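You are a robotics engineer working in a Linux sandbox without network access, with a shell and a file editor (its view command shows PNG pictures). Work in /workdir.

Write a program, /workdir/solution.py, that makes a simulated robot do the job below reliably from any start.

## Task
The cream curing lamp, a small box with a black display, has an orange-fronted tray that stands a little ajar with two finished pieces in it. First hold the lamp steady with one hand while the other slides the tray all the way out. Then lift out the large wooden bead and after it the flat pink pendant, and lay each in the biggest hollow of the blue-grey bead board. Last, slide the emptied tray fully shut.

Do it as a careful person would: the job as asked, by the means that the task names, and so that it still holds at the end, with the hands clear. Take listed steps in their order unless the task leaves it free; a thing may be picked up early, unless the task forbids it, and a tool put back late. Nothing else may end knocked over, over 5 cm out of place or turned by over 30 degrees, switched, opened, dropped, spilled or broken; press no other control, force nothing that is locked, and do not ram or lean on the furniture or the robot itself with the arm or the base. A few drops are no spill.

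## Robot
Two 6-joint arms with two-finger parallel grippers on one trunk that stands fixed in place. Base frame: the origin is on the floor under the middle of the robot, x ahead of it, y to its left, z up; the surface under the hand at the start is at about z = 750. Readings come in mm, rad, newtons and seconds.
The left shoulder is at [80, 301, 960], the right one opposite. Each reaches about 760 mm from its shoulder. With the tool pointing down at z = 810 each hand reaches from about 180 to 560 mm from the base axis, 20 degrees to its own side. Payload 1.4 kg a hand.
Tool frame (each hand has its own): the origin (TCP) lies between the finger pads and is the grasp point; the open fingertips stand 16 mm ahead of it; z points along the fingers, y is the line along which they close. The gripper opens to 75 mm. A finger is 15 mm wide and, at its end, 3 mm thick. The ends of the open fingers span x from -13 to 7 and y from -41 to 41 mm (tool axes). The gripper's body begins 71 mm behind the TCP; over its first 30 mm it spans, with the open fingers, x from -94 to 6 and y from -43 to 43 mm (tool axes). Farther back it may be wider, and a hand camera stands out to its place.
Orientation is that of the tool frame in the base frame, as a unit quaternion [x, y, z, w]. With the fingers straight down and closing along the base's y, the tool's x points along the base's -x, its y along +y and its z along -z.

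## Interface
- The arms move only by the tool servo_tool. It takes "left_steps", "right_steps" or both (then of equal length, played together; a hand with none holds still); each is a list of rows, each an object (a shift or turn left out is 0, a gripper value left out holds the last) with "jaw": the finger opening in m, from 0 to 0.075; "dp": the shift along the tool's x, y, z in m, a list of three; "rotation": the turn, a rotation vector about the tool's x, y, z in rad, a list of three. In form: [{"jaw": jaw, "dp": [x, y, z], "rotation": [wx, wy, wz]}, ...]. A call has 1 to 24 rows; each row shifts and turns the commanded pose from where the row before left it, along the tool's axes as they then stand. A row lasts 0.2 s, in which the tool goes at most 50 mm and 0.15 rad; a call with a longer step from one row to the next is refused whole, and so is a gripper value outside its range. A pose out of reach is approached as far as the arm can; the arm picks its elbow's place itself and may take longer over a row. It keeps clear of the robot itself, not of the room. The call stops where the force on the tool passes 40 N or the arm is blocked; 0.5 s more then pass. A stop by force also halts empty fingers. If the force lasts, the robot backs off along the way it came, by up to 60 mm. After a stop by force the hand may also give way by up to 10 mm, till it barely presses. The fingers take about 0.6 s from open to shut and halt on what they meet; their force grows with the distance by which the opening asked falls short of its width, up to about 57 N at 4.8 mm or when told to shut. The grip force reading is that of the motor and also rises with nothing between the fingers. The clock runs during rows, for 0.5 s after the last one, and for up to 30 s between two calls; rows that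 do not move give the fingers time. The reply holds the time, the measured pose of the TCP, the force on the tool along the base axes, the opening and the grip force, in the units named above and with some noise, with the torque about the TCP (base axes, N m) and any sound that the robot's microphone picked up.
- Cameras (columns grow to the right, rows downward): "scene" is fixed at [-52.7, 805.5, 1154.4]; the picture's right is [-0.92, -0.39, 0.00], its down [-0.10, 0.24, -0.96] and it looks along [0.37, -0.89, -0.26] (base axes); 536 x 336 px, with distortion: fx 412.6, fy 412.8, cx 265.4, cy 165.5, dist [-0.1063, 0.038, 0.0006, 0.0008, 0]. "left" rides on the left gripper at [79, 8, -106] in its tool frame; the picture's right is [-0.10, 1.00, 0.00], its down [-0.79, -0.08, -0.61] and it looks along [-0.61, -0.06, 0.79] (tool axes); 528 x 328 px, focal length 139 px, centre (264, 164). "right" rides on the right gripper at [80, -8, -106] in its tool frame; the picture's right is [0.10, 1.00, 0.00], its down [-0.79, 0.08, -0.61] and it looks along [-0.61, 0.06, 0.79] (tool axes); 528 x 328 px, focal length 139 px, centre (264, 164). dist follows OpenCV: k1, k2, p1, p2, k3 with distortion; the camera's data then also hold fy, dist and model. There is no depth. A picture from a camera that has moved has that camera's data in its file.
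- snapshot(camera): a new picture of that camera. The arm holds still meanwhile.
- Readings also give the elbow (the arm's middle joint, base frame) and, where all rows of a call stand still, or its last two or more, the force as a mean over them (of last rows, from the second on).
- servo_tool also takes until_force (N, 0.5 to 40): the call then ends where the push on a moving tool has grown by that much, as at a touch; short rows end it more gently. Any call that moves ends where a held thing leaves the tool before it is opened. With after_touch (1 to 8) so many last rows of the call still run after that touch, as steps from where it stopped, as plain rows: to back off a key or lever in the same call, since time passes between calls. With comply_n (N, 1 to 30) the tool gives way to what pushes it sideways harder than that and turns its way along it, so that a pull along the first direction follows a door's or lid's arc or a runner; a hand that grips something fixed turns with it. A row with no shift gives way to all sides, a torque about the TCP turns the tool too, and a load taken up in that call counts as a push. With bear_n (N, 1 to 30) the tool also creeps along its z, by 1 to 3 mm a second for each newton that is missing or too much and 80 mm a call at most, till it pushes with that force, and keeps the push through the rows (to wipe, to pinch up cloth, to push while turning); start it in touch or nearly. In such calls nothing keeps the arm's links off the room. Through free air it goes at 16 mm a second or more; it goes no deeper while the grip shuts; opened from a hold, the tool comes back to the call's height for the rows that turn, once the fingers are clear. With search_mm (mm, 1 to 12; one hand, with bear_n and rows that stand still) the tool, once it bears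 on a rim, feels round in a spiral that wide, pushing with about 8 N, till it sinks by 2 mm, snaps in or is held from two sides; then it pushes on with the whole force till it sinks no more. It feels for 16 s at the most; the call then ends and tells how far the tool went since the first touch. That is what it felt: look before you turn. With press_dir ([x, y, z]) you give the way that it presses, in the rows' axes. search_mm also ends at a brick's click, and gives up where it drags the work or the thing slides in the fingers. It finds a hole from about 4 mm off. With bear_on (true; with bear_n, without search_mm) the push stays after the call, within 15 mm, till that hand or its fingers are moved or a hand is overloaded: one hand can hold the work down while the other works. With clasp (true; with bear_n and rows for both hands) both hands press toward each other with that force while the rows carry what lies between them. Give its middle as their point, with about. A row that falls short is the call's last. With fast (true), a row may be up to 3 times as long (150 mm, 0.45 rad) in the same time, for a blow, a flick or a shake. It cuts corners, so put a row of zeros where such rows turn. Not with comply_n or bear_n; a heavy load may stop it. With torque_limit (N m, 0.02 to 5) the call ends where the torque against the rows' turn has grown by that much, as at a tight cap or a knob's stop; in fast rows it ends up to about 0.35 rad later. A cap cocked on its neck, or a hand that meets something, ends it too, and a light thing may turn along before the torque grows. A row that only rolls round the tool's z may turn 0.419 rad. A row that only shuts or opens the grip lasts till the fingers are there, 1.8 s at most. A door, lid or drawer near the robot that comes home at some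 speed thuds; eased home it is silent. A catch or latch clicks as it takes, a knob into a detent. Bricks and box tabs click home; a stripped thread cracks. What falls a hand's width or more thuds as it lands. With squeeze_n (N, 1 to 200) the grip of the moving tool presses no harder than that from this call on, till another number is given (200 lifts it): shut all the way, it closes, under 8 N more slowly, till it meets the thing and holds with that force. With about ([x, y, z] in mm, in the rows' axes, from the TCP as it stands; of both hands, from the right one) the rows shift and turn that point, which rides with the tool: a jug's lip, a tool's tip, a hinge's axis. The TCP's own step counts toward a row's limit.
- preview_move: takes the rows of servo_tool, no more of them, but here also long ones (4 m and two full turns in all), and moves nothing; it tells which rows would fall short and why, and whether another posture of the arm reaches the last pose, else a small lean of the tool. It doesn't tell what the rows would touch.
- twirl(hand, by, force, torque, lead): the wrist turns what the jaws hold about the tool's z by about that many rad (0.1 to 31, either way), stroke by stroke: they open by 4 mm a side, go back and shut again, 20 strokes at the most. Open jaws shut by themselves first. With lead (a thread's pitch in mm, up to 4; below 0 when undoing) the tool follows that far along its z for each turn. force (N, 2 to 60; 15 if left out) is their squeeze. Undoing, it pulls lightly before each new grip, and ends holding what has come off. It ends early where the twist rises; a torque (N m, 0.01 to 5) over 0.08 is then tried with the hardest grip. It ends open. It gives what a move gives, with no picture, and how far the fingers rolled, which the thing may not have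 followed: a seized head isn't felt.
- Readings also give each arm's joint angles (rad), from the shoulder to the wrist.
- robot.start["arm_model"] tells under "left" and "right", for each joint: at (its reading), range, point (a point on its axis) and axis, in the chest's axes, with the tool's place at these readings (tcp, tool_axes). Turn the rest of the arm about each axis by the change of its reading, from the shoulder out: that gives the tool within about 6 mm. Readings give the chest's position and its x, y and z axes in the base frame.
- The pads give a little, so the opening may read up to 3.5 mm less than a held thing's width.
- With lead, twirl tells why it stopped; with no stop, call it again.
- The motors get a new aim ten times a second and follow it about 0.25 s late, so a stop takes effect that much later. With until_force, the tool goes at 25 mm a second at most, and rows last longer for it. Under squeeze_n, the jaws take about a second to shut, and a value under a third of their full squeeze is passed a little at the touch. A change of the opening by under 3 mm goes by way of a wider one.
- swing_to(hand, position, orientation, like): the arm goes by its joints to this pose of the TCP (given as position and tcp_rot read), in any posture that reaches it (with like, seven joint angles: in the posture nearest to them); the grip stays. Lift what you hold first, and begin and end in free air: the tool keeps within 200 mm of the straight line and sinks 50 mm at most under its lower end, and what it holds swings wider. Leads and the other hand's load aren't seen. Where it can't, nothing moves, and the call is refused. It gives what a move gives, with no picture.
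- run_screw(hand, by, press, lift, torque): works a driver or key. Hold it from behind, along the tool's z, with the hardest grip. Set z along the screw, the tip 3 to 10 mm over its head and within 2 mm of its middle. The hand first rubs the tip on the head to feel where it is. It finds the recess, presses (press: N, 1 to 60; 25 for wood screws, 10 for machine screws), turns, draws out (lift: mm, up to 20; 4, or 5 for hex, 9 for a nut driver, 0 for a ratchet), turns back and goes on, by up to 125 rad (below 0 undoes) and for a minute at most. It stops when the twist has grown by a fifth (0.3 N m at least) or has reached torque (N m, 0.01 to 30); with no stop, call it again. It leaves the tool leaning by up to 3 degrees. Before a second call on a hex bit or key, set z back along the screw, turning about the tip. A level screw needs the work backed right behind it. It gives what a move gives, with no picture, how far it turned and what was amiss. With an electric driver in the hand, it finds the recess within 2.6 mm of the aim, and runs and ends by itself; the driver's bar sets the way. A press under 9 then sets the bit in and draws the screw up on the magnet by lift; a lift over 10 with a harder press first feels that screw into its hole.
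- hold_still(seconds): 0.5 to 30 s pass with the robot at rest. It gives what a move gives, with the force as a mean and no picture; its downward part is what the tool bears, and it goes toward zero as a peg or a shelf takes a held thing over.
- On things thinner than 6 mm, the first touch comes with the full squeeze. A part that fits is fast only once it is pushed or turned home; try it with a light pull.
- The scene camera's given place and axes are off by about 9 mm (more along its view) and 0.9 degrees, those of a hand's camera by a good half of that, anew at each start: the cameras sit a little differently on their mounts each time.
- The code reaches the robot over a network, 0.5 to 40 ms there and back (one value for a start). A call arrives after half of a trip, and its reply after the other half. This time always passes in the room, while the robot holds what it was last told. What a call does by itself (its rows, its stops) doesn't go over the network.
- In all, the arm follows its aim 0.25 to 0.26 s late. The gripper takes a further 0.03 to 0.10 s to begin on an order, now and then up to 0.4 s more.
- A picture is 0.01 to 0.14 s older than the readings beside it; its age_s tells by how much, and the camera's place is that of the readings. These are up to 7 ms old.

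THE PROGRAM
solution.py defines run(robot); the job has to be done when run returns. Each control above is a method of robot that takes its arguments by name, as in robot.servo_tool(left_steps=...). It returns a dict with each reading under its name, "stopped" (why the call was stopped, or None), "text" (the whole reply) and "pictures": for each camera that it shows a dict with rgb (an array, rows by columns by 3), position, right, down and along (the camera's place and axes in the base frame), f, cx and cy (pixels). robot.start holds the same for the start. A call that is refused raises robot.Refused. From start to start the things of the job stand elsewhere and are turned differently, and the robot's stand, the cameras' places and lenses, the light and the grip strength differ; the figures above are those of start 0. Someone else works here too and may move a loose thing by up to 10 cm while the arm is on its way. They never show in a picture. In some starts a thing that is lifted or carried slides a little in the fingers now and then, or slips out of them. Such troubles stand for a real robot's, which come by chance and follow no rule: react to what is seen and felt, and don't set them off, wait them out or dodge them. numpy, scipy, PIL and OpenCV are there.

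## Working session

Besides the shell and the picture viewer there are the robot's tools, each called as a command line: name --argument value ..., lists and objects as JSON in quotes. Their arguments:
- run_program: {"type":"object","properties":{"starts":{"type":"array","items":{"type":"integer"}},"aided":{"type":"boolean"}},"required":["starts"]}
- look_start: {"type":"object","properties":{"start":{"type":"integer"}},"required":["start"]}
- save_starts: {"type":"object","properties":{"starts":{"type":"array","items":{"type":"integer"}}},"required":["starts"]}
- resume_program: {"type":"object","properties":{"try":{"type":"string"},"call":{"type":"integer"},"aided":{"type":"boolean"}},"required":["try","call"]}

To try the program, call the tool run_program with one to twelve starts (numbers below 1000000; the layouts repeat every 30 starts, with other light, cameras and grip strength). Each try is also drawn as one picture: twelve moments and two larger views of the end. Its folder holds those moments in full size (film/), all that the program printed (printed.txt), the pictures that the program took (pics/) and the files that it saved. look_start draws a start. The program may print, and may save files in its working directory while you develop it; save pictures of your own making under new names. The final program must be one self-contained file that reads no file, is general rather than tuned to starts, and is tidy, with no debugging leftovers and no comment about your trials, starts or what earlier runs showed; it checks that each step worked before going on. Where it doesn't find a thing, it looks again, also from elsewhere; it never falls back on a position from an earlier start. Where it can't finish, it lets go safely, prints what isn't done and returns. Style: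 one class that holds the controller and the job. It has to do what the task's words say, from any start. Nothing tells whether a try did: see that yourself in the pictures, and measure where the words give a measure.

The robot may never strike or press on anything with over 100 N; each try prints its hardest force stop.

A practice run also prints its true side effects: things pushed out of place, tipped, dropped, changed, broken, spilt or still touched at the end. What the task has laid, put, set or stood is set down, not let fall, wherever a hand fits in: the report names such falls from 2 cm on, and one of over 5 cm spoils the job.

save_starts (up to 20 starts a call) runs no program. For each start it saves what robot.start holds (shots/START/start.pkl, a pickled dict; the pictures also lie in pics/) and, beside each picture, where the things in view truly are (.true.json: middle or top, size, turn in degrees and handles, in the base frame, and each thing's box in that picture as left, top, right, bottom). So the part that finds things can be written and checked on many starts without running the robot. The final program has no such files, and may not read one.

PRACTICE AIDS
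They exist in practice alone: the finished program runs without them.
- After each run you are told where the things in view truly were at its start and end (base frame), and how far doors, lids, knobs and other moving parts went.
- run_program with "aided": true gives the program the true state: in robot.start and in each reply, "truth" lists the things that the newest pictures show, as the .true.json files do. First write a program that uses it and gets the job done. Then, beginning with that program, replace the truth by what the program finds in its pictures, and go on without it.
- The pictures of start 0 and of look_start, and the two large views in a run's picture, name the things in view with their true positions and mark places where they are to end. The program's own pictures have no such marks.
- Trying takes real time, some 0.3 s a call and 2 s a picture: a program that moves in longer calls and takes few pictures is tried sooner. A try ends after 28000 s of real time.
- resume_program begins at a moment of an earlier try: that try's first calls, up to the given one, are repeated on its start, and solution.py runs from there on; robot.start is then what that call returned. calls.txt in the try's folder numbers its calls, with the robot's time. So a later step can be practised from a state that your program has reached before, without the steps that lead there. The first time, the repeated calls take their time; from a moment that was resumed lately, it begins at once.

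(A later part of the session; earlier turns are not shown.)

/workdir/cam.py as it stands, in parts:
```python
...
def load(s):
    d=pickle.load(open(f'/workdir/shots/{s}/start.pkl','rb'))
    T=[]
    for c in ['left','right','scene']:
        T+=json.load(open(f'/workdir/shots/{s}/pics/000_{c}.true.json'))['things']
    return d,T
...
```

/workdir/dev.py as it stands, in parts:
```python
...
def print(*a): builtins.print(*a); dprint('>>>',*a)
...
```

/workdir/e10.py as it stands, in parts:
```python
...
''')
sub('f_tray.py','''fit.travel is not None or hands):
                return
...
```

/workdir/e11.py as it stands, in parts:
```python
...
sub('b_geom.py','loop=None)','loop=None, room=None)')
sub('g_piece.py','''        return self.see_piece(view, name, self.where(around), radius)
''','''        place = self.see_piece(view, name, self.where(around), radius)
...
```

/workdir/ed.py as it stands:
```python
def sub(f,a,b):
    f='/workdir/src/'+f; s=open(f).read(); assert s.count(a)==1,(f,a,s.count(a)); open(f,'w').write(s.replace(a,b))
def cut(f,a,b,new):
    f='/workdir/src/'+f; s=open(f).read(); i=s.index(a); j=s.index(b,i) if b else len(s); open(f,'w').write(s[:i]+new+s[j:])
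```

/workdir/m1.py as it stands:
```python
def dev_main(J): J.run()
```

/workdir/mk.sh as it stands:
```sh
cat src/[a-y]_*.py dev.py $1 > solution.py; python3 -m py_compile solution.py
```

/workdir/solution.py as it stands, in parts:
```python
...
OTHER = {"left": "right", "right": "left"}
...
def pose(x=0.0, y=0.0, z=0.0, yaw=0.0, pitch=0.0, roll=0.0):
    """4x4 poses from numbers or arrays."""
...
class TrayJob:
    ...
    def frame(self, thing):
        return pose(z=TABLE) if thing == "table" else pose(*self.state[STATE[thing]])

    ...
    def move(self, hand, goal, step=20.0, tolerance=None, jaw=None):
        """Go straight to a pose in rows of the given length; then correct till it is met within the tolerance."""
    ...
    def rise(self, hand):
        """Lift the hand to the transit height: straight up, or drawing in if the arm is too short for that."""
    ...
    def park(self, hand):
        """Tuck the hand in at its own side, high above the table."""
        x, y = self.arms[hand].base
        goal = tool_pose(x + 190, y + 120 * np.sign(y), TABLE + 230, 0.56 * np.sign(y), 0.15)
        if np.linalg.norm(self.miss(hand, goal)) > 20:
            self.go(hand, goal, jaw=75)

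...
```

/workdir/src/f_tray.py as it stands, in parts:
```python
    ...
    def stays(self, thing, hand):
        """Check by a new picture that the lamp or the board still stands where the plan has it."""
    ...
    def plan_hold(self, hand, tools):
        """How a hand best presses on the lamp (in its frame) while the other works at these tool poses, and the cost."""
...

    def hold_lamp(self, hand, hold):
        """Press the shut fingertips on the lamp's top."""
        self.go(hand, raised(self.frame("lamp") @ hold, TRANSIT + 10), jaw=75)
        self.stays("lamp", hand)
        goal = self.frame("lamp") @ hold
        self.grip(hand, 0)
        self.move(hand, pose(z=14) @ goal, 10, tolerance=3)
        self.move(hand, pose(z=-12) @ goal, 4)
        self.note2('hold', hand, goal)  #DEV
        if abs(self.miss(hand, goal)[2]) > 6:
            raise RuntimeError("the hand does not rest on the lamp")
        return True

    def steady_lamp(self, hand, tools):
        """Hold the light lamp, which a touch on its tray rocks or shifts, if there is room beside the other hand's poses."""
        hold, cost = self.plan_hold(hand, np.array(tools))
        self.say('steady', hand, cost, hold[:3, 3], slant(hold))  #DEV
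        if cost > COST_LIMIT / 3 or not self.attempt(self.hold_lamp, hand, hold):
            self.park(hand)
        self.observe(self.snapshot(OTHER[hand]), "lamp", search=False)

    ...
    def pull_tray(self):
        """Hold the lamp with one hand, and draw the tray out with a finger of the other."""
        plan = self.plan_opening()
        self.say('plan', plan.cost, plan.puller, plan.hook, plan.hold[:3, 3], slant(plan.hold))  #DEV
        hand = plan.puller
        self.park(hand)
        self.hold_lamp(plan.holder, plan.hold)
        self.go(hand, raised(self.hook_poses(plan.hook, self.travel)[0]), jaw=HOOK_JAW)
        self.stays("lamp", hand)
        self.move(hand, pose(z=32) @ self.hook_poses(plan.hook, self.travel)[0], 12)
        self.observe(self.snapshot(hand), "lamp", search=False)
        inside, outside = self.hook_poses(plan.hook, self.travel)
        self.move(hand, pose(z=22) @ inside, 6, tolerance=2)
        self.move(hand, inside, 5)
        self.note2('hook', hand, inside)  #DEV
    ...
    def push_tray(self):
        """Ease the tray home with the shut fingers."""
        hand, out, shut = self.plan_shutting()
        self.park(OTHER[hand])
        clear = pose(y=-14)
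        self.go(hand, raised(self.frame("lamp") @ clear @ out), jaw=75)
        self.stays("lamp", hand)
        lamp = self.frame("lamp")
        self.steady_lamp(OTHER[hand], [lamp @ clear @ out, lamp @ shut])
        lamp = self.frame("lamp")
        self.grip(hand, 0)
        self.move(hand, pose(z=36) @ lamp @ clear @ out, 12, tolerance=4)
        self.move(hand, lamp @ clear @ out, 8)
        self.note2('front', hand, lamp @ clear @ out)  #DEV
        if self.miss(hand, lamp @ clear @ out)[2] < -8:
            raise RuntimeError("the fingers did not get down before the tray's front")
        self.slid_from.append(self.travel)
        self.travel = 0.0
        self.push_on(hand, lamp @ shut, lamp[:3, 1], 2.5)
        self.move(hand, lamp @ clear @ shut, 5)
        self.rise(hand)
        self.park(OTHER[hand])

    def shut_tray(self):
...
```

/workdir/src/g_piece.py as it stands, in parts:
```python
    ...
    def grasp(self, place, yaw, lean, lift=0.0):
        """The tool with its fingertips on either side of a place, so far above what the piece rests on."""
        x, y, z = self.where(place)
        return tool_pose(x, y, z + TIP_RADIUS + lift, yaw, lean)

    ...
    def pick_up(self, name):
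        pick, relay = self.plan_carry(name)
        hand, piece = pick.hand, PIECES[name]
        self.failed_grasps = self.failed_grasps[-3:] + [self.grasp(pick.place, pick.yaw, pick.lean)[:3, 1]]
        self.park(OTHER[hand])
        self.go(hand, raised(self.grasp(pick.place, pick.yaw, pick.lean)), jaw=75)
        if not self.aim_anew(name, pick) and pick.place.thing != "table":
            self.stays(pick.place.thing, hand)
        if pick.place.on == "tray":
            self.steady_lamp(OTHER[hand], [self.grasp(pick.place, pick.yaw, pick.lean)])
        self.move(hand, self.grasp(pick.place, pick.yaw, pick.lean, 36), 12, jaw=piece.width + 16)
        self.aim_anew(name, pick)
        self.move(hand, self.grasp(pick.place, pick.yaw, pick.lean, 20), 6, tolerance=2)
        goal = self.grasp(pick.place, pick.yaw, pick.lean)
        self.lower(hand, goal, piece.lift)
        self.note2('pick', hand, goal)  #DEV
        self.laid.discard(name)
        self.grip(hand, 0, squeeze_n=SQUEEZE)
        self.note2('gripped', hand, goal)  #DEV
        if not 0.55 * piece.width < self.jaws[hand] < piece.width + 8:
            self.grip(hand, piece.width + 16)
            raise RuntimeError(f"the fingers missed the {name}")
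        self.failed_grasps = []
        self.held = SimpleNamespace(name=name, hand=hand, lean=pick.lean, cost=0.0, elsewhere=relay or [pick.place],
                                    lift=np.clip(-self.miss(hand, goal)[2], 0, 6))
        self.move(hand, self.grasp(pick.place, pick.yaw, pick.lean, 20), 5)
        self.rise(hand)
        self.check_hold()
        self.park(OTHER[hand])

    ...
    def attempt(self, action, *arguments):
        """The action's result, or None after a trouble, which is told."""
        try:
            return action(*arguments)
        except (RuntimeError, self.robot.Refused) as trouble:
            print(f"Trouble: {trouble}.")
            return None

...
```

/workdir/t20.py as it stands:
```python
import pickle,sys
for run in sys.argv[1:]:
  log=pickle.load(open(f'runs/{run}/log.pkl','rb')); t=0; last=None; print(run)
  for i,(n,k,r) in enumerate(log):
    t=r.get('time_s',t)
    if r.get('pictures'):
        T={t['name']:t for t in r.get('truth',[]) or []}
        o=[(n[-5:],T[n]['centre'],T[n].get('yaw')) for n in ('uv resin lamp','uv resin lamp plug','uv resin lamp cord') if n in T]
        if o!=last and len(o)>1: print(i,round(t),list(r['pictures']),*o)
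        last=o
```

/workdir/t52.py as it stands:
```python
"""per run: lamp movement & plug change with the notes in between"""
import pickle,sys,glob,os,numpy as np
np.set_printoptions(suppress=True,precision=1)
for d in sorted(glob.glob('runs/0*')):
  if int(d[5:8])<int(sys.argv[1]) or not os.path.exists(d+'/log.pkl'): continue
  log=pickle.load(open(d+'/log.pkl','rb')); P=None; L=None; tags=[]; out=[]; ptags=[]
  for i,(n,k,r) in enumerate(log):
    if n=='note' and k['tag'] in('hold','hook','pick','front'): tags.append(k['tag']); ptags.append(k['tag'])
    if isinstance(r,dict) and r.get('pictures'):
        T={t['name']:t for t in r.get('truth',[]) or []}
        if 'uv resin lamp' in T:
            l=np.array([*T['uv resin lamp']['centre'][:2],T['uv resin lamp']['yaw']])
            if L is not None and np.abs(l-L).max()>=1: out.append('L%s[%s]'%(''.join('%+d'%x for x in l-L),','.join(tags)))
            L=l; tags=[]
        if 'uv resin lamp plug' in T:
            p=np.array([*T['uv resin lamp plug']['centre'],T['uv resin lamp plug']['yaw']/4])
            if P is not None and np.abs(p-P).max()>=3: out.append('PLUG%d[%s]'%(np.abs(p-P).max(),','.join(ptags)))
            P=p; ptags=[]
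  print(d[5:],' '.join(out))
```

run_program --starts '[27,14,21,2,16,17]' --aided true

```text
start 27: the program ran to its end; ended at 283 s after 140 calls; force stops 0; side effects: uv lamp plug tipped; uv lamp plug was pushed out of place; picture: runs/033_start27/film.png
truly, at the start (base frame, mm): uv resin lamp middle [322.0, -11.0, 790.0], turned 153.0 degrees; uv lamp tray middle [341.0, 27.0, 768.0], slid to 20.0 (shut 0.0, open 95.0); large wooden bead middle [361.0, 17.0, 771.0], turned 153.0 degrees; near bead board big well top [274.0, -395.0, 754.0], turned -180.0 degrees; resin pendant middle [325.0, 29.0, 766.0], turned 153.0 degrees; uv lamp start key middle [300.0, 34.0, 829.0], slid to -0.0 (shut 0.0, open 2.0); uv resin lamp plug middle [281.0, -137.0, 771.0], turned -134.0 degrees; white triangle scoop middle [368.0, -307.0, 770.0], turned 26.0 degrees; uv resin lamp cord middle [303.0, -133.0, 770.0]; near bead board middle [274.0, -350.0, 757.0], turned -180.0 degrees; clear elastic spool middle [175.0, -332.0, 770.0], turned 180.0 degrees; metal bangle middle [555.0, -117.0, 753.0], turned -135.0 degrees; cleaner start key middle [660.0, -224.0, 801.0], slid to -0.0 (shut 0.0, open 2.0); pouch drawstring middle [211.0, -540.0, 753.0]; long steel tweezers middle [530.0, -531.0, 780.0], turned 2.0 degrees; resin pendant middle [613.0, -41.0, 752.0], turned -105.0 degrees
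truly, at the end (base frame, mm): uv resin lamp middle [321.0, -11.0, 790.0], turned 152.0 degrees; uv lamp tray middle [332.0, 9.0, 768.0], slid to 0.0 (shut 0.0, open 95.0); large wooden bead middle [293.0, -394.0, 761.0], turned 121.0 degrees; near bead board big well top [274.0, -395.0, 754.0], turned -180.0 degrees; resin pendant middle [253.0, -396.0, 756.0], turned 140.0 degrees; near bead board middle [274.0, -350.0, 757.0], turned -180.0 degrees; clear elastic spool middle [175.0, -332.0, 770.0], turned 180.0 degrees; pouch drawstring middle [211.0, -540.0, 753.0]; white triangle scoop middle [368.0, -307.0, 770.0], turned 26.0 degrees; hair claw jaw middle [142.0, -532.0, 767.0], turned to -0.0 degrees (shut 0.0, open 38.0); orange segment hair claw middle [144.0, -530.0, 757.0], turned -135.0 degrees; cotton drawstring pouch middle [143.0, -543.0, 752.0], its own corners [[133.0, -467.0, 756.0], [65.0, -538.0, 756.0], [144.0, -616.0, 750.0], [211.0, -556.0, 752.0]], 100% lying open; pouch drawstring middle [124.0, -614.0, 752.0]; long steel tweezers middle [530.0, -531.0, 780.0], turned 2.0 degrees; brown bead strand middle [177.0, -673.0, 760.0]; lid middle [21.0, -622.0, 815.0], turned -135.0 degrees
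truly, parts that move: uv lamp tray slides from 0 (shut) to 95 (open) mm: 20 at the start, -0 to 95 on the way, 0 at the end; uv lamp start key slides from 0 (shut) to 2 (open) mm: -0 at the start, -0 to -0 on the way, -0 at the end; cleaner start key slides from 0 (shut) to 2 (open) mm: -0 at the start, -0 to -0 on the way, -0 at the end; tweezer arm turns from 0 (shut) to 8 (open) degrees: -0 at the start, -0 to -0 on the way, -0 at the end; hair claw jaw turns from 0 (shut) to 38 (open) degrees: -0 at the start, -0 to -0 on the way, -0 at the end; dial turns from 0 (shut) to 355 (open) degrees: 0 at the start, 0 to 0 on the way, 0 at the end
The job is done.

start 14: the program ran to its end; ended at 377 s after 183 calls; force stops 0; side effects: none; picture: runs/033_start14/film.png
truly, at the start (base frame, mm): uv resin lamp middle [535.0, 115.0, 790.0], turned -59.0 degrees; uv lamp tray middle [499.0, 93.0, 768.0], slid to 20.0 (shut 0.0, open 95.0); large wooden bead middle [488.0, 112.0, 771.0], turned -59.0 degrees; near bead board big well top [630.0, -165.0, 754.0], turned -126.0 degrees; resin pendant middle [511.0, 83.0, 766.0], turned -59.0 degrees; hair claw jaw middle [425.0, -320.0, 767.0], turned to -0.0 degrees (shut 0.0, open 38.0); clear elastic spool middle [521.0, -207.0, 770.0], turned -126.0 degrees; lid middle [304.0, -410.0, 815.0], turned -135.0 degrees; orange segment hair claw middle [427.0, -318.0, 757.0], turned -135.0 degrees; cotton drawstring pouch middle [426.0, -331.0, 752.0], its own corners [[416.0, -254.0, 756.0], [348.0, -325.0, 756.0], [427.0, -404.0, 750.0], [494.0, -344.0, 752.0]], 100% lying open; uv lamp start key middle [530.0, 65.0, 829.0], slid to -0.0 (shut 0.0, open 2.0); jar of blue pony beads middle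 [304.0, -410.0, 784.0], turned -135.0 degrees; near bead board middle [594.0, -138.0, 757.0], turned -126.0 degrees; pouch drawstring middle [407.0, -401.0, 752.0]; lid middle [251.0, -463.0, 815.0], turned -135.0 degrees; white triangle scoop middle [615.0, -37.0, 770.0], turned 80.0 degrees
truly, at the end (base frame, mm): uv resin lamp middle [536.0, 115.0, 790.0], turned -59.0 degrees; uv lamp tray middle [517.0, 103.0, 768.0], slid to 0.0 (shut 0.0, open 95.0); large wooden bead middle [614.0, -189.0, 761.0], turned -84.0 degrees; near bead board big well top [630.0, -165.0, 754.0], turned -126.0 degrees; resin pendant middle [652.0, -145.0, 756.0], turned -76.0 degrees; lid middle [251.0, -463.0, 815.0], turned -135.0 degrees; lid middle [304.0, -410.0, 815.0], turned -135.0 degrees; jar of lilac round beads middle [251.0, -463.0, 784.0], turned -135.0 degrees; jar of blue pony beads middle [304.0, -410.0, 784.0], turned -135.0 degrees; teaspoon middle [318.0, -481.0, 757.0], turned -131.0 degrees; kitchen scale middle [184.0, -629.0, 759.0], turned -135.0 degrees; hair claw jaw middle [425.0, -320.0, 767.0], turned to -0.0 degrees (shut 0.0, open 38.0); kitchen scale tare button middle [84.0, -607.0, 769.0], slid to -0.0 (shut 0.0, open 2.0); cotton drawstring pouch middle [426.0, -331.0, 752.0], its own corners [[416.0, -254.0, 756.0], [348.0, -325.0, 756.0], [427.0, -404.0, 750.0], [494.0, -344.0, 752.0]], 100% lying open; orange segment hair claw middle [427.0, -318.0, 757.0], turned -135.0 degrees; jade bead strand middle [431.0, -616.0, 760.0]
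truly, parts that move: uv lamp tray slides from 0 (shut) to 95 (open) mm: 20 at the start, -0 to 95 on the way, 0 at the end; hair claw jaw turns from 0 (shut) to 38 (open) degrees: -0 at the start, -0 to -0 on the way, -0 at the end; uv lamp start key slides from 0 (shut) to 2 (open) mm: -0 at the start, -0 to -0 on the way, -0 at the end; tweezer arm turns from 0 (shut) to 8 (open) degrees: -0 at the start, -0 to -0 on the way, -0 at the end; kitchen scale tare button slides from 0 (shut) to 2 (open) mm: -0 at the start, -0 to -0 on the way, -0 at the end
The job is done.

start 21: the program ran to its end; ended at 301 s after 166 calls; force stops 0; side effects: none; picture: runs/033_start21/film.png
truly, at the start (base frame, mm): uv resin lamp middle [392.0, -23.0, 790.0], turned -11.0 degrees; uv lamp tray middle [384.0, -64.0, 768.0], slid to 20.0 (shut 0.0, open 95.0); large wooden bead middle [362.0, -60.0, 771.0], turned -10.0 degrees; near bead board big well top [638.0, -171.0, 754.0], turned -90.0 degrees; resin pendant middle [399.0, -61.0, 766.0], turned -10.0 degrees; uv lamp start key middle [426.0, -60.0, 829.0], slid to -0.0 (shut 0.0, open 2.0); uv resin lamp cord middle [419.0, 66.0, 769.0]; uv resin lamp plug middle [436.0, 68.0, 771.0], turned -92.0 degrees; clear elastic spool middle [576.0, -269.0, 770.0], turned -90.0 degrees; hair claw jaw middle [576.0, -376.0, 767.0], turned to -0.0 degrees (shut 0.0, open 38.0); orange segment hair claw middle [577.0, -373.0, 757.0], turned -90.0 degrees; cotton drawstring pouch middle [585.0, -383.0, 752.0], its own corners [[524.0, -336.0, 756.0], [526.0, -434.0, 756.0], [637.0, -434.0, 750.0], [642.0, -345.0, 752.0]], 100% lying open; lid middle [555.0, -525.0, 815.0], turned -90.0 degrees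; near bead board middle [593.0, -171.0, 757.0], turned -90.0 degrees; pouch drawstring middle [631.0, -333.0, 753.0]; jar of blue pony beads middle [555.0, -525.0, 784.0], turned -90.0 degrees
truly, at the end (base frame, mm): uv resin lamp middle [392.0, -23.0, 790.0], turned -11.0 degrees; uv lamp tray middle [388.0, -44.0, 768.0], slid to 0.0 (shut 0.0, open 95.0); large wooden bead middle [643.0, -190.0, 761.0], turned -54.0 degrees; near bead board big well top [638.0, -171.0, 754.0], turned -90.0 degrees; resin pendant middle [642.0, -139.0, 756.0], turned -6.0 degrees; lid middle [555.0, -525.0, 815.0], turned -90.0 degrees; jar of blue pony beads middle [555.0, -525.0, 784.0], turned -90.0 degrees; lid middle [555.0, -600.0, 815.0], turned -90.0 degrees; hair claw jaw middle [576.0, -376.0, 767.0], turned to -0.0 degrees (shut 0.0, open 38.0); orange segment hair claw middle [577.0, -373.0, 757.0], turned -90.0 degrees; cotton drawstring pouch middle [585.0, -383.0, 752.0], its own corners [[524.0, -336.0, 756.0], [526.0, -434.0, 756.0], [637.0, -434.0, 750.0], [642.0, -345.0, 752.0]], 100% lying open; jar of lilac round beads middle [555.0, -600.0, 784.0], turned -90.0 degrees; resin pendant middle [573.0, 339.0, 752.0], turned -85.0 degrees; resin pendant middle [563.0, 304.0, 752.0], turned -60.0 degrees; clear elastic spool middle [576.0, -269.0, 770.0], turned -90.0 degrees; dial middle [560.0, 620.0, 798.0], turned to 0.0 degrees (shut 0.0, open 355.0)
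truly, parts that move: uv lamp tray slides from 0 (shut) to 95 (open) mm: 20 at the start, -0 to 95 on the way, 0 at the end; uv lamp start key slides from 0 (shut) to 2 (open) mm: -0 at the start, -0 to -0 on the way, -0 at the end; hair claw jaw turns from 0 (shut) to 38 (open) degrees: -0 at the start, -0 to -0 on the way, -0 at the end; tweezer arm turns from 0 (shut) to 8 (open) degrees: -0 at the start, -0 to -0 on the way, -0 at the end; dial turns from 0 (shut) to 355 (open) degrees: 0 at the start, 0 to 0 on the way, 0 at the end
The job is done.

start 2: the program ran to its end; ended at 269 s after 136 calls; force stops 0; side effects: none; picture: runs/033_start2/film.png
truly, at the start (base frame, mm): uv resin lamp middle [336.0, 67.0, 790.0], turned -148.0 degrees; uv lamp tray middle [314.0, 102.0, 768.0], slid to 20.0 (shut 0.0, open 95.0); large wooden bead middle [332.0, 114.0, 771.0], turned -148.0 degrees; near bead board big well top [518.0, -226.0, 754.0], turned -162.0 degrees; resin pendant middle [304.0, 90.0, 766.0], turned -148.0 degrees; uv lamp start key middle [286.0, 71.0, 829.0], slid to -0.0 (shut 0.0, open 2.0); uv resin lamp plug middle [412.0, -35.0, 771.0], turned -79.0 degrees; uv resin lamp cord middle [417.0, -22.0, 775.0]; clear elastic spool middle [405.0, -196.0, 770.0], turned -163.0 degrees; near bead board middle [504.0, -183.0, 757.0], turned -162.0 degrees; metal bangle middle [575.0, 210.0, 753.0], turned -90.0 degrees; resin pendant middle [563.0, 304.0, 752.0], turned -60.0 degrees; white triangle scoop middle [581.0, -114.0, 770.0], turned 44.0 degrees; resin pendant middle [573.0, 339.0, 752.0], turned -85.0 degrees
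truly, at the end (base frame, mm): uv resin lamp middle [336.0, 67.0, 790.0], turned -148.0 degrees; uv lamp tray middle [324.0, 85.0, 768.0], slid to 0.0 (shut 0.0, open 95.0); large wooden bead middle [488.0, -235.0, 761.0], turned 174.0 degrees; near bead board big well top [518.0, -226.0, 754.0], turned -162.0 degrees; resin pendant middle [529.0, -218.0, 756.0], turned 74.0 degrees; clear elastic spool middle [405.0, -196.0, 770.0], turned -163.0 degrees; lid middle [555.0, -525.0, 815.0], turned -90.0 degrees; jar of blue pony beads middle [555.0, -525.0, 784.0], turned -90.0 degrees; uv lamp start key middle [286.0, 71.0, 829.0], slid to -0.0 (shut 0.0, open 2.0); lid middle [555.0, -600.0, 815.0], turned -90.0 degrees; hair claw jaw middle [576.0, -376.0, 767.0], turned to -0.0 degrees (shut 0.0, open 38.0); orange segment hair claw middle [577.0, -373.0, 757.0], turned -90.0 degrees; cotton drawstring pouch middle [585.0, -383.0, 752.0], its own corners [[524.0, -336.0, 756.0], [526.0, -434.0, 756.0], [637.0, -434.0, 750.0], [642.0, -345.0, 752.0]], 100% lying open; resin pendant middle [573.0, 339.0, 752.0], turned -85.0 degrees; resin pendant middle [563.0, 304.0, 752.0], turned -60.0 degrees; jar of lilac round beads middle [555.0, -600.0, 784.0], turned -90.0 degrees
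truly, parts that move: uv lamp tray slides from 0 (shut) to 95 (open) mm: 20 at the start, -0 to 95 on the way, 0 at the end; uv lamp start key slides from 0 (shut) to 2 (open) mm: -0 at the start, -0 to -0 on the way, -0 at the end; dial turns from 0 (shut) to 355 (open) degrees: 0 at the start, 0 to 0 on the way, 0 at the end; hair claw jaw turns from 0 (shut) to 38 (open) degrees: -0 at the start, -0 to -0 on the way, -0 at the end; cleaner start key slides from 0 (shut) to 2 (open) mm: -0 at the start, -0 to -0 on the way, -0 at the end
The job is done.

start 16: the program ran to its end; ended at 359 s after 174 calls; force stops 0; side effects: none; picture: runs/033_start16/film.png
truly, at the start (base frame, mm): uv resin lamp middle [569.0, 121.0, 790.0], turned -87.0 degrees; uv lamp tray middle [527.0, 119.0, 768.0], slid to 20.0 (shut 0.0, open 95.0); large wooden bead middle [526.0, 141.0, 771.0], turned -87.0 degrees; near bead board big well top [462.0, -266.0, 754.0], turned 129.0 degrees; clear elastic spool middle [448.0, -150.0, 770.0], turned 129.0 degrees; near bead board middle [496.0, -238.0, 757.0], turned 129.0 degrees; hair claw jaw middle [425.0, -390.0, 767.0], turned to -0.0 degrees (shut 0.0, open 38.0); orange segment hair claw middle [427.0, -389.0, 757.0], turned -135.0 degrees; cotton drawstring pouch middle [426.0, -402.0, 752.0], its own corners [[416.0, -325.0, 756.0], [348.0, -396.0, 756.0], [427.0, -475.0, 750.0], [493.0, -415.0, 752.0]], 100% lying open; lid middle [304.0, -481.0, 815.0], turned -135.0 degrees
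truly, at the end (base frame, mm): uv resin lamp middle [569.0, 121.0, 790.0], turned -87.0 degrees; uv lamp tray middle [548.0, 120.0, 768.0], slid to -0.0 (shut 0.0, open 95.0); large wooden bead middle [472.0, -282.0, 761.0], turned -172.0 degrees; near bead board big well top [462.0, -266.0, 754.0], turned 129.0 degrees; resin pendant middle [451.0, -251.0, 756.0], turned -102.0 degrees; lid middle [304.0, -481.0, 815.0], turned -135.0 degrees; lid middle [251.0, -534.0, 815.0], turned -135.0 degrees; jar of blue pony beads middle [304.0, -481.0, 784.0], turned -135.0 degrees; jar of lilac round beads middle [251.0, -534.0, 784.0], turned -135.0 degrees; teaspoon middle [318.0, -552.0, 757.0], turned -131.0 degrees; hair claw jaw middle [425.0, -390.0, 767.0], turned to -0.0 degrees (shut 0.0, open 38.0); pouch drawstring middle [407.0, -472.0, 752.0]; cotton drawstring pouch middle [426.0, -402.0, 752.0], its own corners [[416.0, -325.0, 756.0], [348.0, -396.0, 756.0], [427.0, -475.0, 750.0], [493.0, -415.0, 752.0]], 100% lying open; orange segment hair claw middle [427.0, -389.0, 757.0], turned -135.0 degrees; kitchen scale middle [184.0, -700.0, 759.0], turned -135.0 degrees; kitchen scale tare button middle [84.0, -678.0, 769.0], slid to -0.0 (shut 0.0, open 2.0)
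truly, parts that move: uv lamp tray slides from 0 (shut) to 95 (open) mm: 20 at the start, -0 to 95 on the way, -0 at the end; hair claw jaw turns from 0 (shut) to 38 (open) degrees: -0 at the start, -0 to -0 on the way, -0 at the end; uv lamp start key slides from 0 (shut) to 2 (open) mm: -0 at the start, -0 to -0 on the way, -0 at the end; cleaner start key slides from 0 (shut) to 2 (open) mm: -0 at the start, -0 to -0 on the way, -0 at the end; kitchen scale tare button slides from 0 (shut) to 2 (open) mm: -0 at the start, -0 to -0 on the way, -0 at the end
The job is done.

start 17: the program ran to its end; ended at 335 s after 159 calls; force stops 0; side effects: none; picture: runs/033_start17/film.png
truly, at the start (base frame, mm): uv resin lamp middle [300.0, 28.0, 790.0], turned 134.0 degrees; uv lamp tray middle [330.0, 57.0, 768.0], slid to 20.0 (shut 0.0, open 95.0); large wooden bead middle [346.0, 41.0, 771.0], turned 134.0 degrees; near bead board big well top [572.0, -141.0, 754.0], turned -79.0 degrees; resin pendant middle [316.0, 64.0, 766.0], turned 134.0 degrees; uv resin lamp cord middle [243.0, -74.0, 779.0]; uv resin lamp plug middle [290.0, -106.0, 771.0], turned -90.0 degrees; uv lamp start key middle [294.0, 78.0, 829.0], slid to -0.0 (shut 0.0, open 2.0); white triangle scoop middle [468.0, -66.0, 770.0], turned 128.0 degrees; near bead board middle [528.0, -150.0, 757.0], turned -79.0 degrees; metal bangle middle [525.0, 210.0, 753.0], turned -90.0 degrees; resin pendant middle [513.0, 304.0, 752.0], turned -60.0 degrees; clear elastic spool middle [530.0, -250.0, 770.0], turned -79.0 degrees; resin pendant middle [523.0, 339.0, 752.0], turned -85.0 degrees
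truly, at the end (base frame, mm): uv resin lamp middle [300.0, 28.0, 790.0], turned 134.0 degrees; uv lamp tray middle [316.0, 43.0, 768.0], slid to 0.0 (shut 0.0, open 95.0); large wooden bead middle [570.0, -164.0, 761.0], turned 30.0 degrees; near bead board big well top [572.0, -141.0, 754.0], turned -79.0 degrees; resin pendant middle [563.0, -123.0, 756.0], turned 100.0 degrees; lid middle [505.0, -525.0, 815.0], turned -90.0 degrees; jar of blue pony beads middle [505.0, -525.0, 784.0], turned -90.0 degrees; hair claw jaw middle [526.0, -376.0, 767.0], turned to -0.0 degrees (shut 0.0, open 38.0); lid middle [505.0, -600.0, 815.0], turned -90.0 degrees; orange segment hair claw middle [527.0, -373.0, 757.0], turned -90.0 degrees; cotton drawstring pouch middle [535.0, -383.0, 752.0], its own corners [[474.0, -336.0, 756.0], [476.0, -434.0, 756.0], [587.0, -434.0, 750.0], [592.0, -345.0, 752.0]], 100% lying open; jar of lilac round beads middle [505.0, -600.0, 784.0], turned -90.0 degrees; uv resin lamp plug middle [290.0, -106.0, 771.0], turned -90.0 degrees; resin pendant middle [523.0, 339.0, 752.0], turned -85.0 degrees; resin pendant middle [513.0, 304.0, 752.0], turned -60.0 degrees; clear elastic spool middle [530.0, -250.0, 770.0], turned -79.0 degrees
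truly, parts that move: uv lamp tray slides from 0 (shut) to 95 (open) mm: 20 at the start, -0 to 95 on the way, 0 at the end; uv lamp start key slides from 0 (shut) to 2 (open) mm: -0 at the start, -0 to -0 on the way, -0 at the end; dial turns from 0 (shut) to 355 (open) degrees: 0 at the start, 0 to 0 on the way, 0 at the end; hair claw jaw turns from 0 (shut) to 38 (open) degrees: -0 at the start, -0 to -0 on the way, -0 at the end; tweezer arm turns from 0 (shut) to 8 (open) degrees: -0 at the start, -0 to -0 on the way, -0 at the end; cleaner start key slides from 0 (shut) to 2 (open) mm: -0 at the start, -0 to -0 on the way, -0 at the end; cleaner lid turns from 0 (shut) to 102 (open) degrees: -0 at the start, -0 to -0 on the way, -0 at the end
The job is done.
```

```bash
cd /workdir && python3 - <<'E'
from ed import *
sub('f_tray.py','''        self.stays("lamp", hand)
        lamp = self.frame("lamp")
        self.steady_lamp(OTHER[hand], [lamp @ clear @ out, lamp @ shut])
        lamp = self.frame("lamp")
''','''        self.stays("lamp", hand)
        lamp = self.frame("lamp")
''')
sub('f_tray.py','''        self.move(hand, lamp @ clear @ shut, 5)
        self.rise(hand)
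        self.park(OTHER[hand])
''','''        self.move(hand, lamp @ clear @ shut, 5)
        self.rise(hand)
''')
sub('f_tray.py','''    def hold_lamp(self, hand, hold):
        """Press the shut fingertips on the lamp's top."""''','''    def hold_lamp(self, hand, hold, depth):
        """Press the shut fingertips on the lamp's top, by aiming that far below it."""''')
sub('f_tray.py','self.move(hand, pose(z=-12) @ goal, 4)','self.move(hand, pose(z=-depth) @ goal, 4)')
sub('f_tray.py','self.attempt(self.hold_lamp, hand, hold)','self.attempt(self.hold_lamp, hand, hold, 8)')
sub('f_tray.py','self.hold_lamp(plan.holder, plan.hold)','self.hold_lamp(plan.holder, plan.hold, 12)')
sub('f_tray.py','''    def steady_lamp(self, hand, tools):
        """Hold the light lamp, which a touch on its tray rocks or shifts, if there is room beside the other hand's poses."""
        hold, cost = self.plan_hold(hand, np.array(tools))''','''    def steady_lamp(self, hand, grasp):
        """Rest a hand on the light lamp, which a touch on its tray rocks, if there is room beside the other hand's grasp."""
        hold, cost = self.plan_hold(hand, grasp[None])''')
sub('g_piece.py','self.steady_lamp(OTHER[hand], [self.grasp(pick.place, pick.yaw, pick.lean)])','self.steady_lamp(OTHER[hand], self.grasp(pick.place, pick.yaw, pick.lean))')
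E
sh mk.sh m1.py; grep -n "hold_lamp\|steady_lamp" solution.py; python3 t52.py 33; for s in 27 14 21 2 16 17; do echo == $s; grep ">>>\|!!\|^.*hold \|leaned" runs/033_start$s/dev.txt | cut -c1-160; done
```

```text
1198:    def hold_lamp(self, hand, hold, depth):
1211:    def steady_lamp(self, hand, grasp):
1215:        if cost > COST_LIMIT / 3 or not self.attempt(self.hold_lamp, hand, hold, 8):
1235:        self.hold_lamp(plan.holder, plan.hold, 12)
1530:            self.steady_lamp(OTHER[hand], self.grasp(pick.place, pick.yaw, pick.lean))
033_start14 L+1+0+0[hold]
033_start16 
033_start17 
033_start2 
033_start21 
033_start27 L-1+0-1[pick] PLUG67[pick]
== 27
[33 t55] hold right miss(lamp axes) [-0.3 -1.1  1.7] F [ 1.9  2.  11.3] slant 10.0 w 0.0
[47 t71] leaned left miss(lamp axes) [ 0.7  3.  -0.1] F [-2.8  3.   0.2] slant 7.2 w 40.3
[183 t242] hold right miss(lamp axes) [0.2 0.6 1.2] F [ 2.7  2.4 10.8] slant 11.0 w 0.0
[193 t255] leaned left miss(lamp axes) [-0.2 -2.7  1. ] F [ 2.5 -2.3  0.6] slant 16.8 w 0.0
>>> The job is done.
== 14
[31 t46] hold left miss(lamp axes) [0.6 2.3 0.8] F [5.2 5.7 9.1] slant 20.0 w 0.0
[53 t74] leaned right miss(lamp axes) [-0.5  3.6 -2.9] F [ 1.1  5.7 -0.6] slant 13.6 w 40.0
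[55 t75] leaned right miss(lamp axes) [ 0.4  4.5 -3. ] F [ 0.1  4.9 -1.5] slant 13.6 w 40.0
[93 t137] hold left miss(lamp axes) [-0.9 -0.9  0. ] F [4.5 5.9 7. ] slant 22.0 w 0.0
[164 t220] hold left miss(lamp axes) [-0.9  0.3  1.6] F [2.2 4.1 6.1] slant 26.8 w 0.0
[231 t308] hold left miss(lamp axes) [-1.1  0.3  1.2] F [-0.7  0.8  4.9] slant 25.4 w 0.0
[241 t325] leaned right miss(lamp axes) [ 0.1 -2.1  0.9] F [ 1.1 -5.7  1. ] slant 18.6 w 0.0
>>> The job is done.
== 21
[33 t47] hold left miss(lamp axes) [-0.2  1.2  2.9] F [ 2.  -0.1  6.1] slant 13.1 w 0.0
[47 t63] leaned right miss(lamp axes) [-1.4  3.7 -0. ] F [ 0.9  3.6 -1.8] slant 2.6 w 40.0
[49 t64] leaned right miss(lamp axes) [-1.4  4.4  0. ] F [ 3.6  4.6 -0.6] slant 2.6 w 40.3
[79 t105] hold left miss(lamp axes) [-1.2  0.4  3.3] F [0.5 1.7 6.3] slant 15.6 w 0.0
[147 t176] hold left miss(lamp axes) [0.1 0.2 2.6] F [0.3 0.5 6. ] slant 8.3 w 0.0
[216 t247] hold left miss(lamp axes) [1.6 1.2 4.1] F [1.5 1.1 6. ] slant 8.8 w 0.0
[226 t264] leaned right miss(lamp axes) [ 0.4 -1.1  0.6] F [-2.4 -4.4  1.7] slant 18.2 w 0.0
>>> The job is done.
== 2
[31 t48] hold right miss(lamp axes) [ 1.2  1.2 -0.8] F [-0.7  2.4  7.9] slant 18.9 w 0.0
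[45 t65] leaned left miss(lamp axes) [ 3.8  1.3 -2.7] F [-0.5  4.2 -1.1] slant 6.1 w 40.0
[179 t225] hold right miss(lamp axes) [-1.7  1.2  1.6] F [0.1 1.1 5.8] slant 11.5 w 0.0
[189 t238] leaned left miss(lamp axes) [-1.9 -3.3  1.1] F [ 0.6 -1.7 -0. ] slant 17.0 w 0.0
>>> The job is done.
== 16
[45 t79] hold left miss(lamp axes) [-0.4  1.3  2.3] F [-0.3  0.2  5.5] slant 16.4 w 0.0
[63 t102] leaned right miss(lamp axes) [ 1.2  1.3 -1.2] F [-4.4  6.9 -1.7] slant 25.5 w 40.1
[96 t158] hold left miss(lamp axes) [-1.   0.3  1.6] F [ 0.3 10.1  4.8] slant 18.1 w 0.0
[165 t250] hold left miss(lamp axes) [-2.1  1.3  0.7] F [-1.   5.6  5.5] slant 32.6 w 0.0
[230 t329] leaned left miss(lamp axes) [-0.4 -3.8  1.4] F [-0.6 -4.1  1.2] slant 20.7 w 0.0
[232 t330] leaned left miss(lamp axes) [-0.6 -4.8  1.6] F [-1.1 -6.3  0.5] slant 20.7 w 0.0
>>> The job is done.
== 17
[34 t61] hold right miss(lamp axes) [-0.1  0.   1. ] F [1.3 1.2 9.4] slant 11.6 w 0.0
[48 t76] leaned left miss(lamp axes) [-0.1  0.9  0.3] F [2.3 3.7 0.3] slant 7.3 w 40.1
[79 t128] hold left miss(lamp axes) [ 1.5 -0.2  0.4] F [ 9.7  1.9 17.4] slant 37.7 w 0.0
[198 t279] hold right miss(lamp axes) [0.5 1.5 0.5] F [1.  1.4 9.1] slant 12.3 w 0.0
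[210 t294] leaned left miss(lamp axes) [ 1.6 -2.5 -1. ] F [-6.7 -4.3 -1.6] slant 16.6 w 0.0
>>> The job is done.
```

```bash
cd /workdir && python3 t20.py 033_start27 | cut -c1-200; grep -v " see " runs/033_start27/dev.txt | cut -c1-170 | sed -n 5,45p
```

```text
033_start27
0 0 ['scene', 'right', 'left'] (' lamp', [322.0, -11.0, 790.0], 153.0) (' plug', [281.0, -137.0, 771.0], -134.0) (' cord', [303.0, -133.0, 770.0], None)
107 147 ['right'] (' lamp', [322.0, -11.0, 790.0], 153.0) (' plug', [281.0, -137.0, 771.0], -134.0)
114 154 ['left'] (' lamp', [322.0, -11.0, 790.0], 153.0) (' cord', [303.0, -133.0, 770.0], None)
122 167 ['right'] (' lamp', [322.0, -11.0, 790.0], 153.0) (' plug', [281.0, -137.0, 771.0], -134.0) (' cord', [303.0, -133.0, 770.0], None)
145 193 ['right'] (' lamp', [321.0, -11.0, 790.0], 152.0) (' cord', [301.0, -135.0, 763.0], None)
164 210 ['right'] (' lamp', [321.0, -11.0, 790.0], 152.0) (' plug', [280.0, -99.0, 774.0], 136.0) (' cord', [301.0, -135.0, 763.0], None)
175 224 ['left'] (' lamp', [321.0, -11.0, 790.0], 152.0) (' plug', [280.0, -99.0, 774.0], 136.0)
179 233 ['right'] (' lamp', [321.0, -11.0, 790.0], 152.0) (' plug', [280.0, -99.0, 774.0], 136.0) (' cord', [301.0, -135.0, 763.0], None)
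[47 t71] leaned left miss(lamp axes) [ 0.7  3.  -0.1] F [-2.8  3.   0.2] slant 7.2 w 40.3
[61 t93] piece left pendant tray [  15.3 -114.2   14. ] loop 90.0 err [-2.  -4.1 -2.2] 1 ['0.33 0.01 1.08 1.00 0.01 0.26 0.01', '0.31 0.00 0.94 0.59 0.19 0.45 0.10', '0.3
[62 t93] piece left bead tray [ -21.6 -116.1   14. ] loop None err [-3.6 -6.9 -7.6] 1 ['0.45 -0.02 1.20 1.00 0.00 0.21 0.35', '0.29 0.02 0.91 0.47 0.00 0.44 0.11', '0.30 
[63 t93] carry right 0.7 0.5 0.3 []
[69 t107] piece right bead tray [ -22.1 -118.3   14. ] loop None err [-1.8 -4.7 -7.7] 1 ['0.44 0.09 1.07 1.00 0.00 0.20 0.23', '-0.10 0.16 1.47 1.00 0.00 0.26 0.01']
[70 t107] steady left 55.7 [64.7 19.3 92.8] 0.8
[77 t114] piece right bead tray [ -22.4 -117.2   14. ] loop None err [-2.5 -5.8 -7.8] 1 ['0.40 -0.05 1.03 0.97 0.00 0.19 0.16']
[81 t118] lower right miss(lamp axes) [ 0.2 -0.1 -4.6] F [ 0.2 -0.6  1. ] slant 17.2 w 35.5
[83 t119] pick right miss(lamp axes) [-0.2 -0.8 -1.2] F [-0.4 -1.1 -0.8] slant 17.2 w 35.5
[85 t121] gripped right miss(lamp axes) [ 0.  -1.5 -1.1] F [ 1.1  8.1 -0.5] slant 17.2 w 18.0
[95 t134] piece right pendant -- []
[99 t139] lower right miss(lamp axes) [-2.1  0.3 -0.8] F [0.  0.9 2.5] slant 17.2 w 18.0
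[101 t140] lay right miss(lamp axes) [-2.1  0.3 -0.8] F [2.4 0.5 1.1] slant 17.2 w 18.0
[109 t147] piece right pendant -- []
[110 t147] piece right bead big hollow [-18.6  43.8   4. ] loop None err [-11.   -8.7  -7.5] 1 ['0.44 -0.10 1.13 1.00 0.00 0.20 0.43']
[116 t154] piece left bead -- []
[117 t154] piece left pendant tray [  12.  -113.8   14. ] loop 90.0 err [ 0.4 -5.5 -1.4] 1 ['0.36 -0.00 1.06 1.00 0.02 0.28 0.02', '0.30 0.01 0.95 0.56 0.09 0.46 0.04', '
[118 t154] carry right 1.3 0.8 0.2 []
[123 t167] piece right pendant tray [  16. -116.   14.] loop 90.0 err [-2.4 -1.8 -1.4] 1 ['0.29 -0.02 0.99 1.00 0.02 0.24 0.02']
[124 t167] steady left 81.2 [64.6 29.4 92.6] 0.8
[131 t174] piece right pendant tray [  15.5 -116.4   14. ] loop 90.0 err [-1.9 -2.1 -1.4] 1 ['0.31 -0.02 1.05 1.00 0.03 0.25 0.03']
[135 t179] lower right miss(lamp axes) [ 0.7 -1.1 -0.4] F [0.8 6.2 2.3] slant 11.5 w 43.2
[137 t180] pick right miss(lamp axes) [ 0.8 -0.6 -0.4] F [ 0.3 -1.6  0.2] slant 11.5 w 43.2
[139 t182] gripped right miss(lamp axes) [ 0.5 -0.3 -0.4] F [ 0.4 -0.5  1. ] slant 11.5 w 25.7
[149 t195] piece right bead -- ['0.31 -0.10 1.10 0.66 0.00 0.15 0.28', '0.19 -0.10 0.63 0.78 0.00 0.20 0.15', '0.06 -0.10 0.50 0.44 0.00 0.07 0.22']
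[156 t202] lower right miss(lamp axes) [0.2 0.3 0.4] F [ 0.1 -1.9  2.6] slant 11.5 w 25.7
[158 t203] lay right miss(lamp axes) [0.2 0.5 0.4] F [ 0.6 -0.6  1.7] slant 11.5 w 25.7
[166 t210] piece right bead big hollow [-20.1  43.    4. ] loop None err [-9.4 -8.  -7.3] 1 ['0.39 -0.10 1.13 1.00 0.00 0.19 0.38', '0.01 -0.10 0.47 0.84 0.00 0.12 0.24']
[167 t210] piece right pendant big hollow [18.3 41.8  4. ] loop 50.0 err [-7.9 -4.6 -1.8] 1 ['0.38 -0.10 1.17 1.00 0.04 0.26 0.02', '-0.00 -0.10 1.02 1.00 0.04 0.18 0.39'
[173 t221] shut plan 0.5 left [-21.2  41.7  -3.1   0.1  -0.3   0.1   0. ]
[173 t221] shut plan 9.7 right [41.4 35.7  0.1  0.   0.1 -0.2 -0.3]
[176 t224] steady right 0.4 [14.  40.7 94.6] 0.2
[183 t242] hold right miss(lamp axes) [0.2 0.6 1.2] F [ 2.7  2.4 10.8] slant 11.0 w 0.0
[189 t247] front left miss(lamp axes) [-0.2 -0.3 -0.6] F [-0.4  0.   1.9] slant 16.7 w 0.0
[193 t255] leaned left miss(lamp axes) [-0.2 -2.7  1. ] F [ 2.5 -2.3  0.6] slant 16.8 w 0.0
[207 t280] piece right pendant big hollow [18.6 43.   4. ] loop 50.0 err [-7.4 -5.7 -1.8] 1 ['0.34 -0.10 1.07 1.00 0.03 0.27 0.01']
[208 t280] piece right bead big hollow [-19.5  44.2   4. ] loop None err [-9.3 -9.1 -7.4] 1 ['0.42 -0.10 1.15 1.00 0.00 0.22 0.48', '0.30 -0.10 0.48 0.94 0.00 0.19 0.24',
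[213 t281] piece right bead big hollow [-18.4  44.5   4. ] loop None err [-11.   -9.4  -7.4] 1 ['0.42 -0.10 1.16 1.00 0.00 0.19 0.27', '0.21 -0.10 0.42 0.81 0.00 0.17 0.2
[214 t281] piece right pendant big hollow [19.7 43.4  4. ] loop 50.0 err [-9.1 -5.9 -1.8] 1 ['0.34 -0.10 1.12 1.00 0.01 0.27 0.02']
>>> The job is done.
```

```bash
cd /workdir && python3 - <<'E'
import json,glob
for t in json.load(open(glob.glob('shots/27/pics/*scene.true.json')[0])) if glob.glob('shots/27/pics/*scene.true.json') else []:
    if any(k in t['name'] for k in('pendant','bead','lamp')) and 'size' in t: print(t['name'],t['size'])
E
for d in runs/01[6-9]* runs/02* runs/03*; do [ -f $d/dev.txt ] && grep -A4 "^\[[0-9]* t[0-9]*\] pick " $d/dev.txt | grep "pick \|gripped\|Trouble" | awk -v d=${d#runs/} '/ pick /{p=$0} /gripped/{ if (p ~ /w 4[0-9]/) {sub(/.*axes\) /,"",p); sub(/ F .*slant/,"",p); g=$0; sub(/.*axes\) /,"",g); sub(/ F .* w/," w",g); print d, p, "|", g}}'; done; grep -l "slipped" runs/0[1-3]*/dev.txt
```

```text
017_start0 [ 0.1  2.  -1.1] 28.6 w 43.7 | [ 0.5  1.9 -1.3] w 31.5
017_start0 [-0.5 -0.3 -1.8] 28.6 w 42.8 | [ 1.3 -0.7 -3.7] w 25.3
017_start1 [ 2.  -0.6 -0.4] 17.2 w 42.8 | [ 2.3 -0.8  1. ] w 25.8
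017_start20 [-0.2 -0.7  1.1] 11.5 w 43.6 | [-0.2 -0.7  1.1] w 25.6
017_start27 [ 0.7  1.2 -1.7] 11.5 w 47.0 | [-0.3  1.3 -1.7] w 25.9
018_start10 [-0.9 -0.6  0.5] 17.2 w 42.6 | [-0.9 -0.6  0.5] w 25.7
018_start11 [-0.9  0.9 -0.6] 11.5 w 45.1 | [-0.9  0.9 -0.6] w 25.9
018_start3 [ 0.9  1.1 -0.2] 22.9 w 43.2 | [ 0.9  1.1 -0.1] w 25.7
018_start4 [ 0.1  0.3 -0.8] 11.5 w 42.9 | [ 0.2 -0.1 -0.8] w 25.7
018_start6 [-0.2  0.9 -0.1] 17.2 w 43.0 | [-1.4  1.6 -0.6] w 25.9
018_start7 [ 1.9 -0.1 -1. ] 11.5 w 43.7 | [ 2.2 -0.8 -1. ] w 25.5
018_start7 [-2.   1.  -0.8] 22.9 w 43.7 | [-1.8  0.2 -0.7] w 25.5
018_start8 [ 1.8  1.4 -0.4] 11.5 w 43.3 | [2.7 1.9 1.3] w 25.7
018_start9 [-0.6  1.6 -0.2] 17.2 w 43.8 | [-0.6 -0.5 -0.4] w 25.5
018_start9 [ 1.3 -0.2  0.4] 17.2 w 43.5 | [ 0.4 -0.2  0.3] w 25.8
019_start13 [ 1.7  1.4 -1.6] 11.5 w 43.0 | [ 1.5  1.2 -1.6] w 25.7
019_start13 [-0.3 -1.5 -0.6] 17.2 w 43.5 | [-0.4 -0.3 -0.7] w 25.7
019_start14 [-0.6  1.2 -0.9] 28.6 w 43.8 | [-0.4  0.1 -0.4] w 25.8
019_start15 [ 1.1  0.7 -1.2] 17.2 w 43.2 | [ 0.7  0.7 -0.7] w 26.0
019_start16 [ 2.2 -0.8 -1. ] 28.6 w 42.6 | [ 2.  -0.6 -0.7] w 25.6
019_start17 [ 0.3  0.1 -2.9] 17.2 w 42.6 | [ 0.3  1.1 -2. ] w 25.6
019_start18 [-0.7 -2.2 -3. ] 22.9 w 43.0 | [-0.8 -2.1 -2. ] w 0.0
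019_start18 [ 1.4 -1.3 -1.8] 17.2 w 42.7 | [ 0.5 -1.8 -1.8] w 25.8
019_start19 [-0.9  0.6 -1.3] 22.9 w 42.9 | [ 0.2 -0.2 -1.3] w 25.8
019_start6 [1.4 0.1 0.8] 17.2 w 43.5 | [2.  0.7 0.4] w 25.8
020_start13 [-1.9 -0.4  1.1] 17.2 w 42.8 | [-2.  -0.3  1.1] w 25.7
020_start13 [-1.2 -1.5 -2.6] 22.9 w 43.5 | [ 0.9 -0.7 -2.8] w 25.7
020_start14 [-0.4  0.3 -1. ] 22.9 w 43.2 | [ 1.2  0.1 -1. ] w 25.5
020_start21 [-0.8 -1.2 -3.6] 22.9 w 43.7 | [-2.8 -3.1 -5. ] w 0.0
020_start21 [ -0.5   1.2 -11.5] 28.6 w 42.9 | [ -0.4  -0.4 -13. ] w 5.2
020_start21 [ -0.7   3.  -10.1] 22.9 w 42.9 | [  0.4   2.8 -10.7] w 5.9
020_start21 [ 0.2  1.4 -9.8] 17.2 w 43.7 | [  0.8  -1.6 -12.7] w 4.8
020_start21 [-0.4  1.5 -9.9] 22.9 w 42.9 | [  0.3   2.2 -10.1] w 6.3
020_start21 [-0.7  3.  -9.3] 22.9 w 43.7 | [-0.1  3.8 -9.5] w 6.7
020_start21 [-2.1  2.1 -9.9] 22.9 w 43.3 | [ -2.4  -0.5 -14.2] w 4.4
020_start21 [ 0.4  2.3 -9.6] 17.2 w 42.9 | [  0.5   1.7 -11.2] w 6.3
020_start21 [ -1.3   3.1 -10.3] 17.2 w 42.5 | [ -0.9   3.7 -10.7] w 6.7
020_start21 [-1.   4.5 -9.4] 22.9 w 42.2 | [-0.6  5.5 -9. ] w 7.0
020_start21 [-2.1  6.  -8.4] 22.9 w 43.7 | [ -2.2   2.8 -14. ] w 4.4
020_start21 [-1.2  3.3 -9.3] 17.2 w 43.3 | [ -1.2   0.4 -14.4] w 4.8
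020_start22 [0.1 0.3 0.1] 11.5 w 43.7 | [-0.2  0.1  0.9] w 25.6
020_start23 [ 0.7  0.9 -0.1] 5.7 w 43.2 | [ 0.6  0.4 -0.4] w 25.9
020_start24 [-1.3  0.2  0.5] 22.9 w 43.4 | [-1.1 -0.1  0.8] w 25.7
020_start25 [-0.5  1.9 -0.2] 17.2 w 42.9 | [-0.4  1.4 -0.3] w 25.5
020_start25 [ 0.6 -0.  -1.1] 17.2 w 47.6 | [ 0.2 -0.9 -1.1] w 25.8
020_start26 [ 0.9 -1.4 -2.4] 17.2 w 43.3 | [ 0.6 -0.1 -1.8] w 25.8
029_start12 [-0.   1.7  1.1] 17.2 w 43.1 | [-0.4  0.6  1. ] w 25.7
029_start12 [-1.3 -0.4 -2. ] 22.9 w 43.1 | [-2.3  0.7 -1.5] w 25.7
029_start14 [ 0.   0.6 -0.7] 22.9 w 43.8 | [ 0.   0.6 -0.7] w 25.8
029_start2 [ 0.8  1.2 -2. ] 17.2 w 43.2 | [ 0.8  0.9 -2. ] w 25.8
029_start25 [ 1.8 -1.7 -7.9] 28.6 w 43.8 | [ 4.  -0.8 -8.3] w 0.0
029_start25 [-0.4 -0.4 -0.6] 17.2 w 42.9 | [-0.2 -0.4 -0.6] w 25.5
029_start25 [-1.1  0.3 -0.7] 22.9 w 43.2 | [-0.2 -0.2 -0.8] w 25.8
029_start28 [ 4.5 -0.5 -0.7] 22.9 w 43.7 | [ 4.1 -1.5 -0.7] w 25.7
029_start29 [-0.1 -1.7  0.7] 17.2 w 43.5 | [-0.7 -1.9  0.7] w 25.8
030_start0 [-1.6 -0.7 -1. ] 28.6 w 43.9 | [-0.8 -0.5 -1.3] w 25.7
030_start14 [ 2.7 -0.3 -1.3] 34.4 w 47.0 | [ 2.3 -0.8 -1.2] w 25.8
030_start20 [0.  0.4 1.3] 11.5 w 43.2 | [0.2 0.9 1.2] w 25.6
030_start21 [-0.3  1.4 -1. ] 22.9 w 43.7 | [-0.5  1.1 -1.1] w 25.5
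030_start25 [-0.8 -0.1  0.6] 17.2 w 42.9 | [-0.9 -0.1  0.6] w 25.5
030_start25 [-3.6  1.2 -1.2] 22.9 w 43.8 | [-4.1  3.  -0.7] w 25.8
030_start27 [-0.6 -0.8 -0.5] 11.5 w 43.7 | [-1.5 -1.1 -1.4] w 25.7
030_start28 [-2.4 -0.1 -1.1] 22.9 w 43.2 | [-1.5 -0.4 -1.2] w 25.7
033_start14 [ 1.5  1.2 -1.5] 34.4 w 44.0 | [ 1.5  1.2 -0.4] w 25.8
033_start16 [-2.1 -0.2 -1.6] 28.6 w 43.9 | [-0.4  0.4  0.4] w 25.8
033_start17 [ 0.4 -0.5  0.1] 17.2 w 43.7 | [-0.2 -1.3  0.6] w 25.6
033_start2 [-1.3 -1.8 -2. ] 17.2 w 43.2 | [-2.4 -1.3 -2.2] w 25.6
033_start21 [ 1.2 -2.9 -4.8] 22.9 w 42.5 | [ 0.2 -3.5 -4.5] w 25.5
033_start27 [ 0.8 -0.6 -0.4] 11.5 w 43.2 | [ 0.5 -0.3 -0.4] w 25.7
runs/017_start0/dev.txt
runs/018_start9/dev.txtTraceback (most recent call last):
  File "<stdin>", line 3, in <module>
  File "<stdin>", line 3, in <genexpr>
TypeError: string indices must be integers, not 'str'
```

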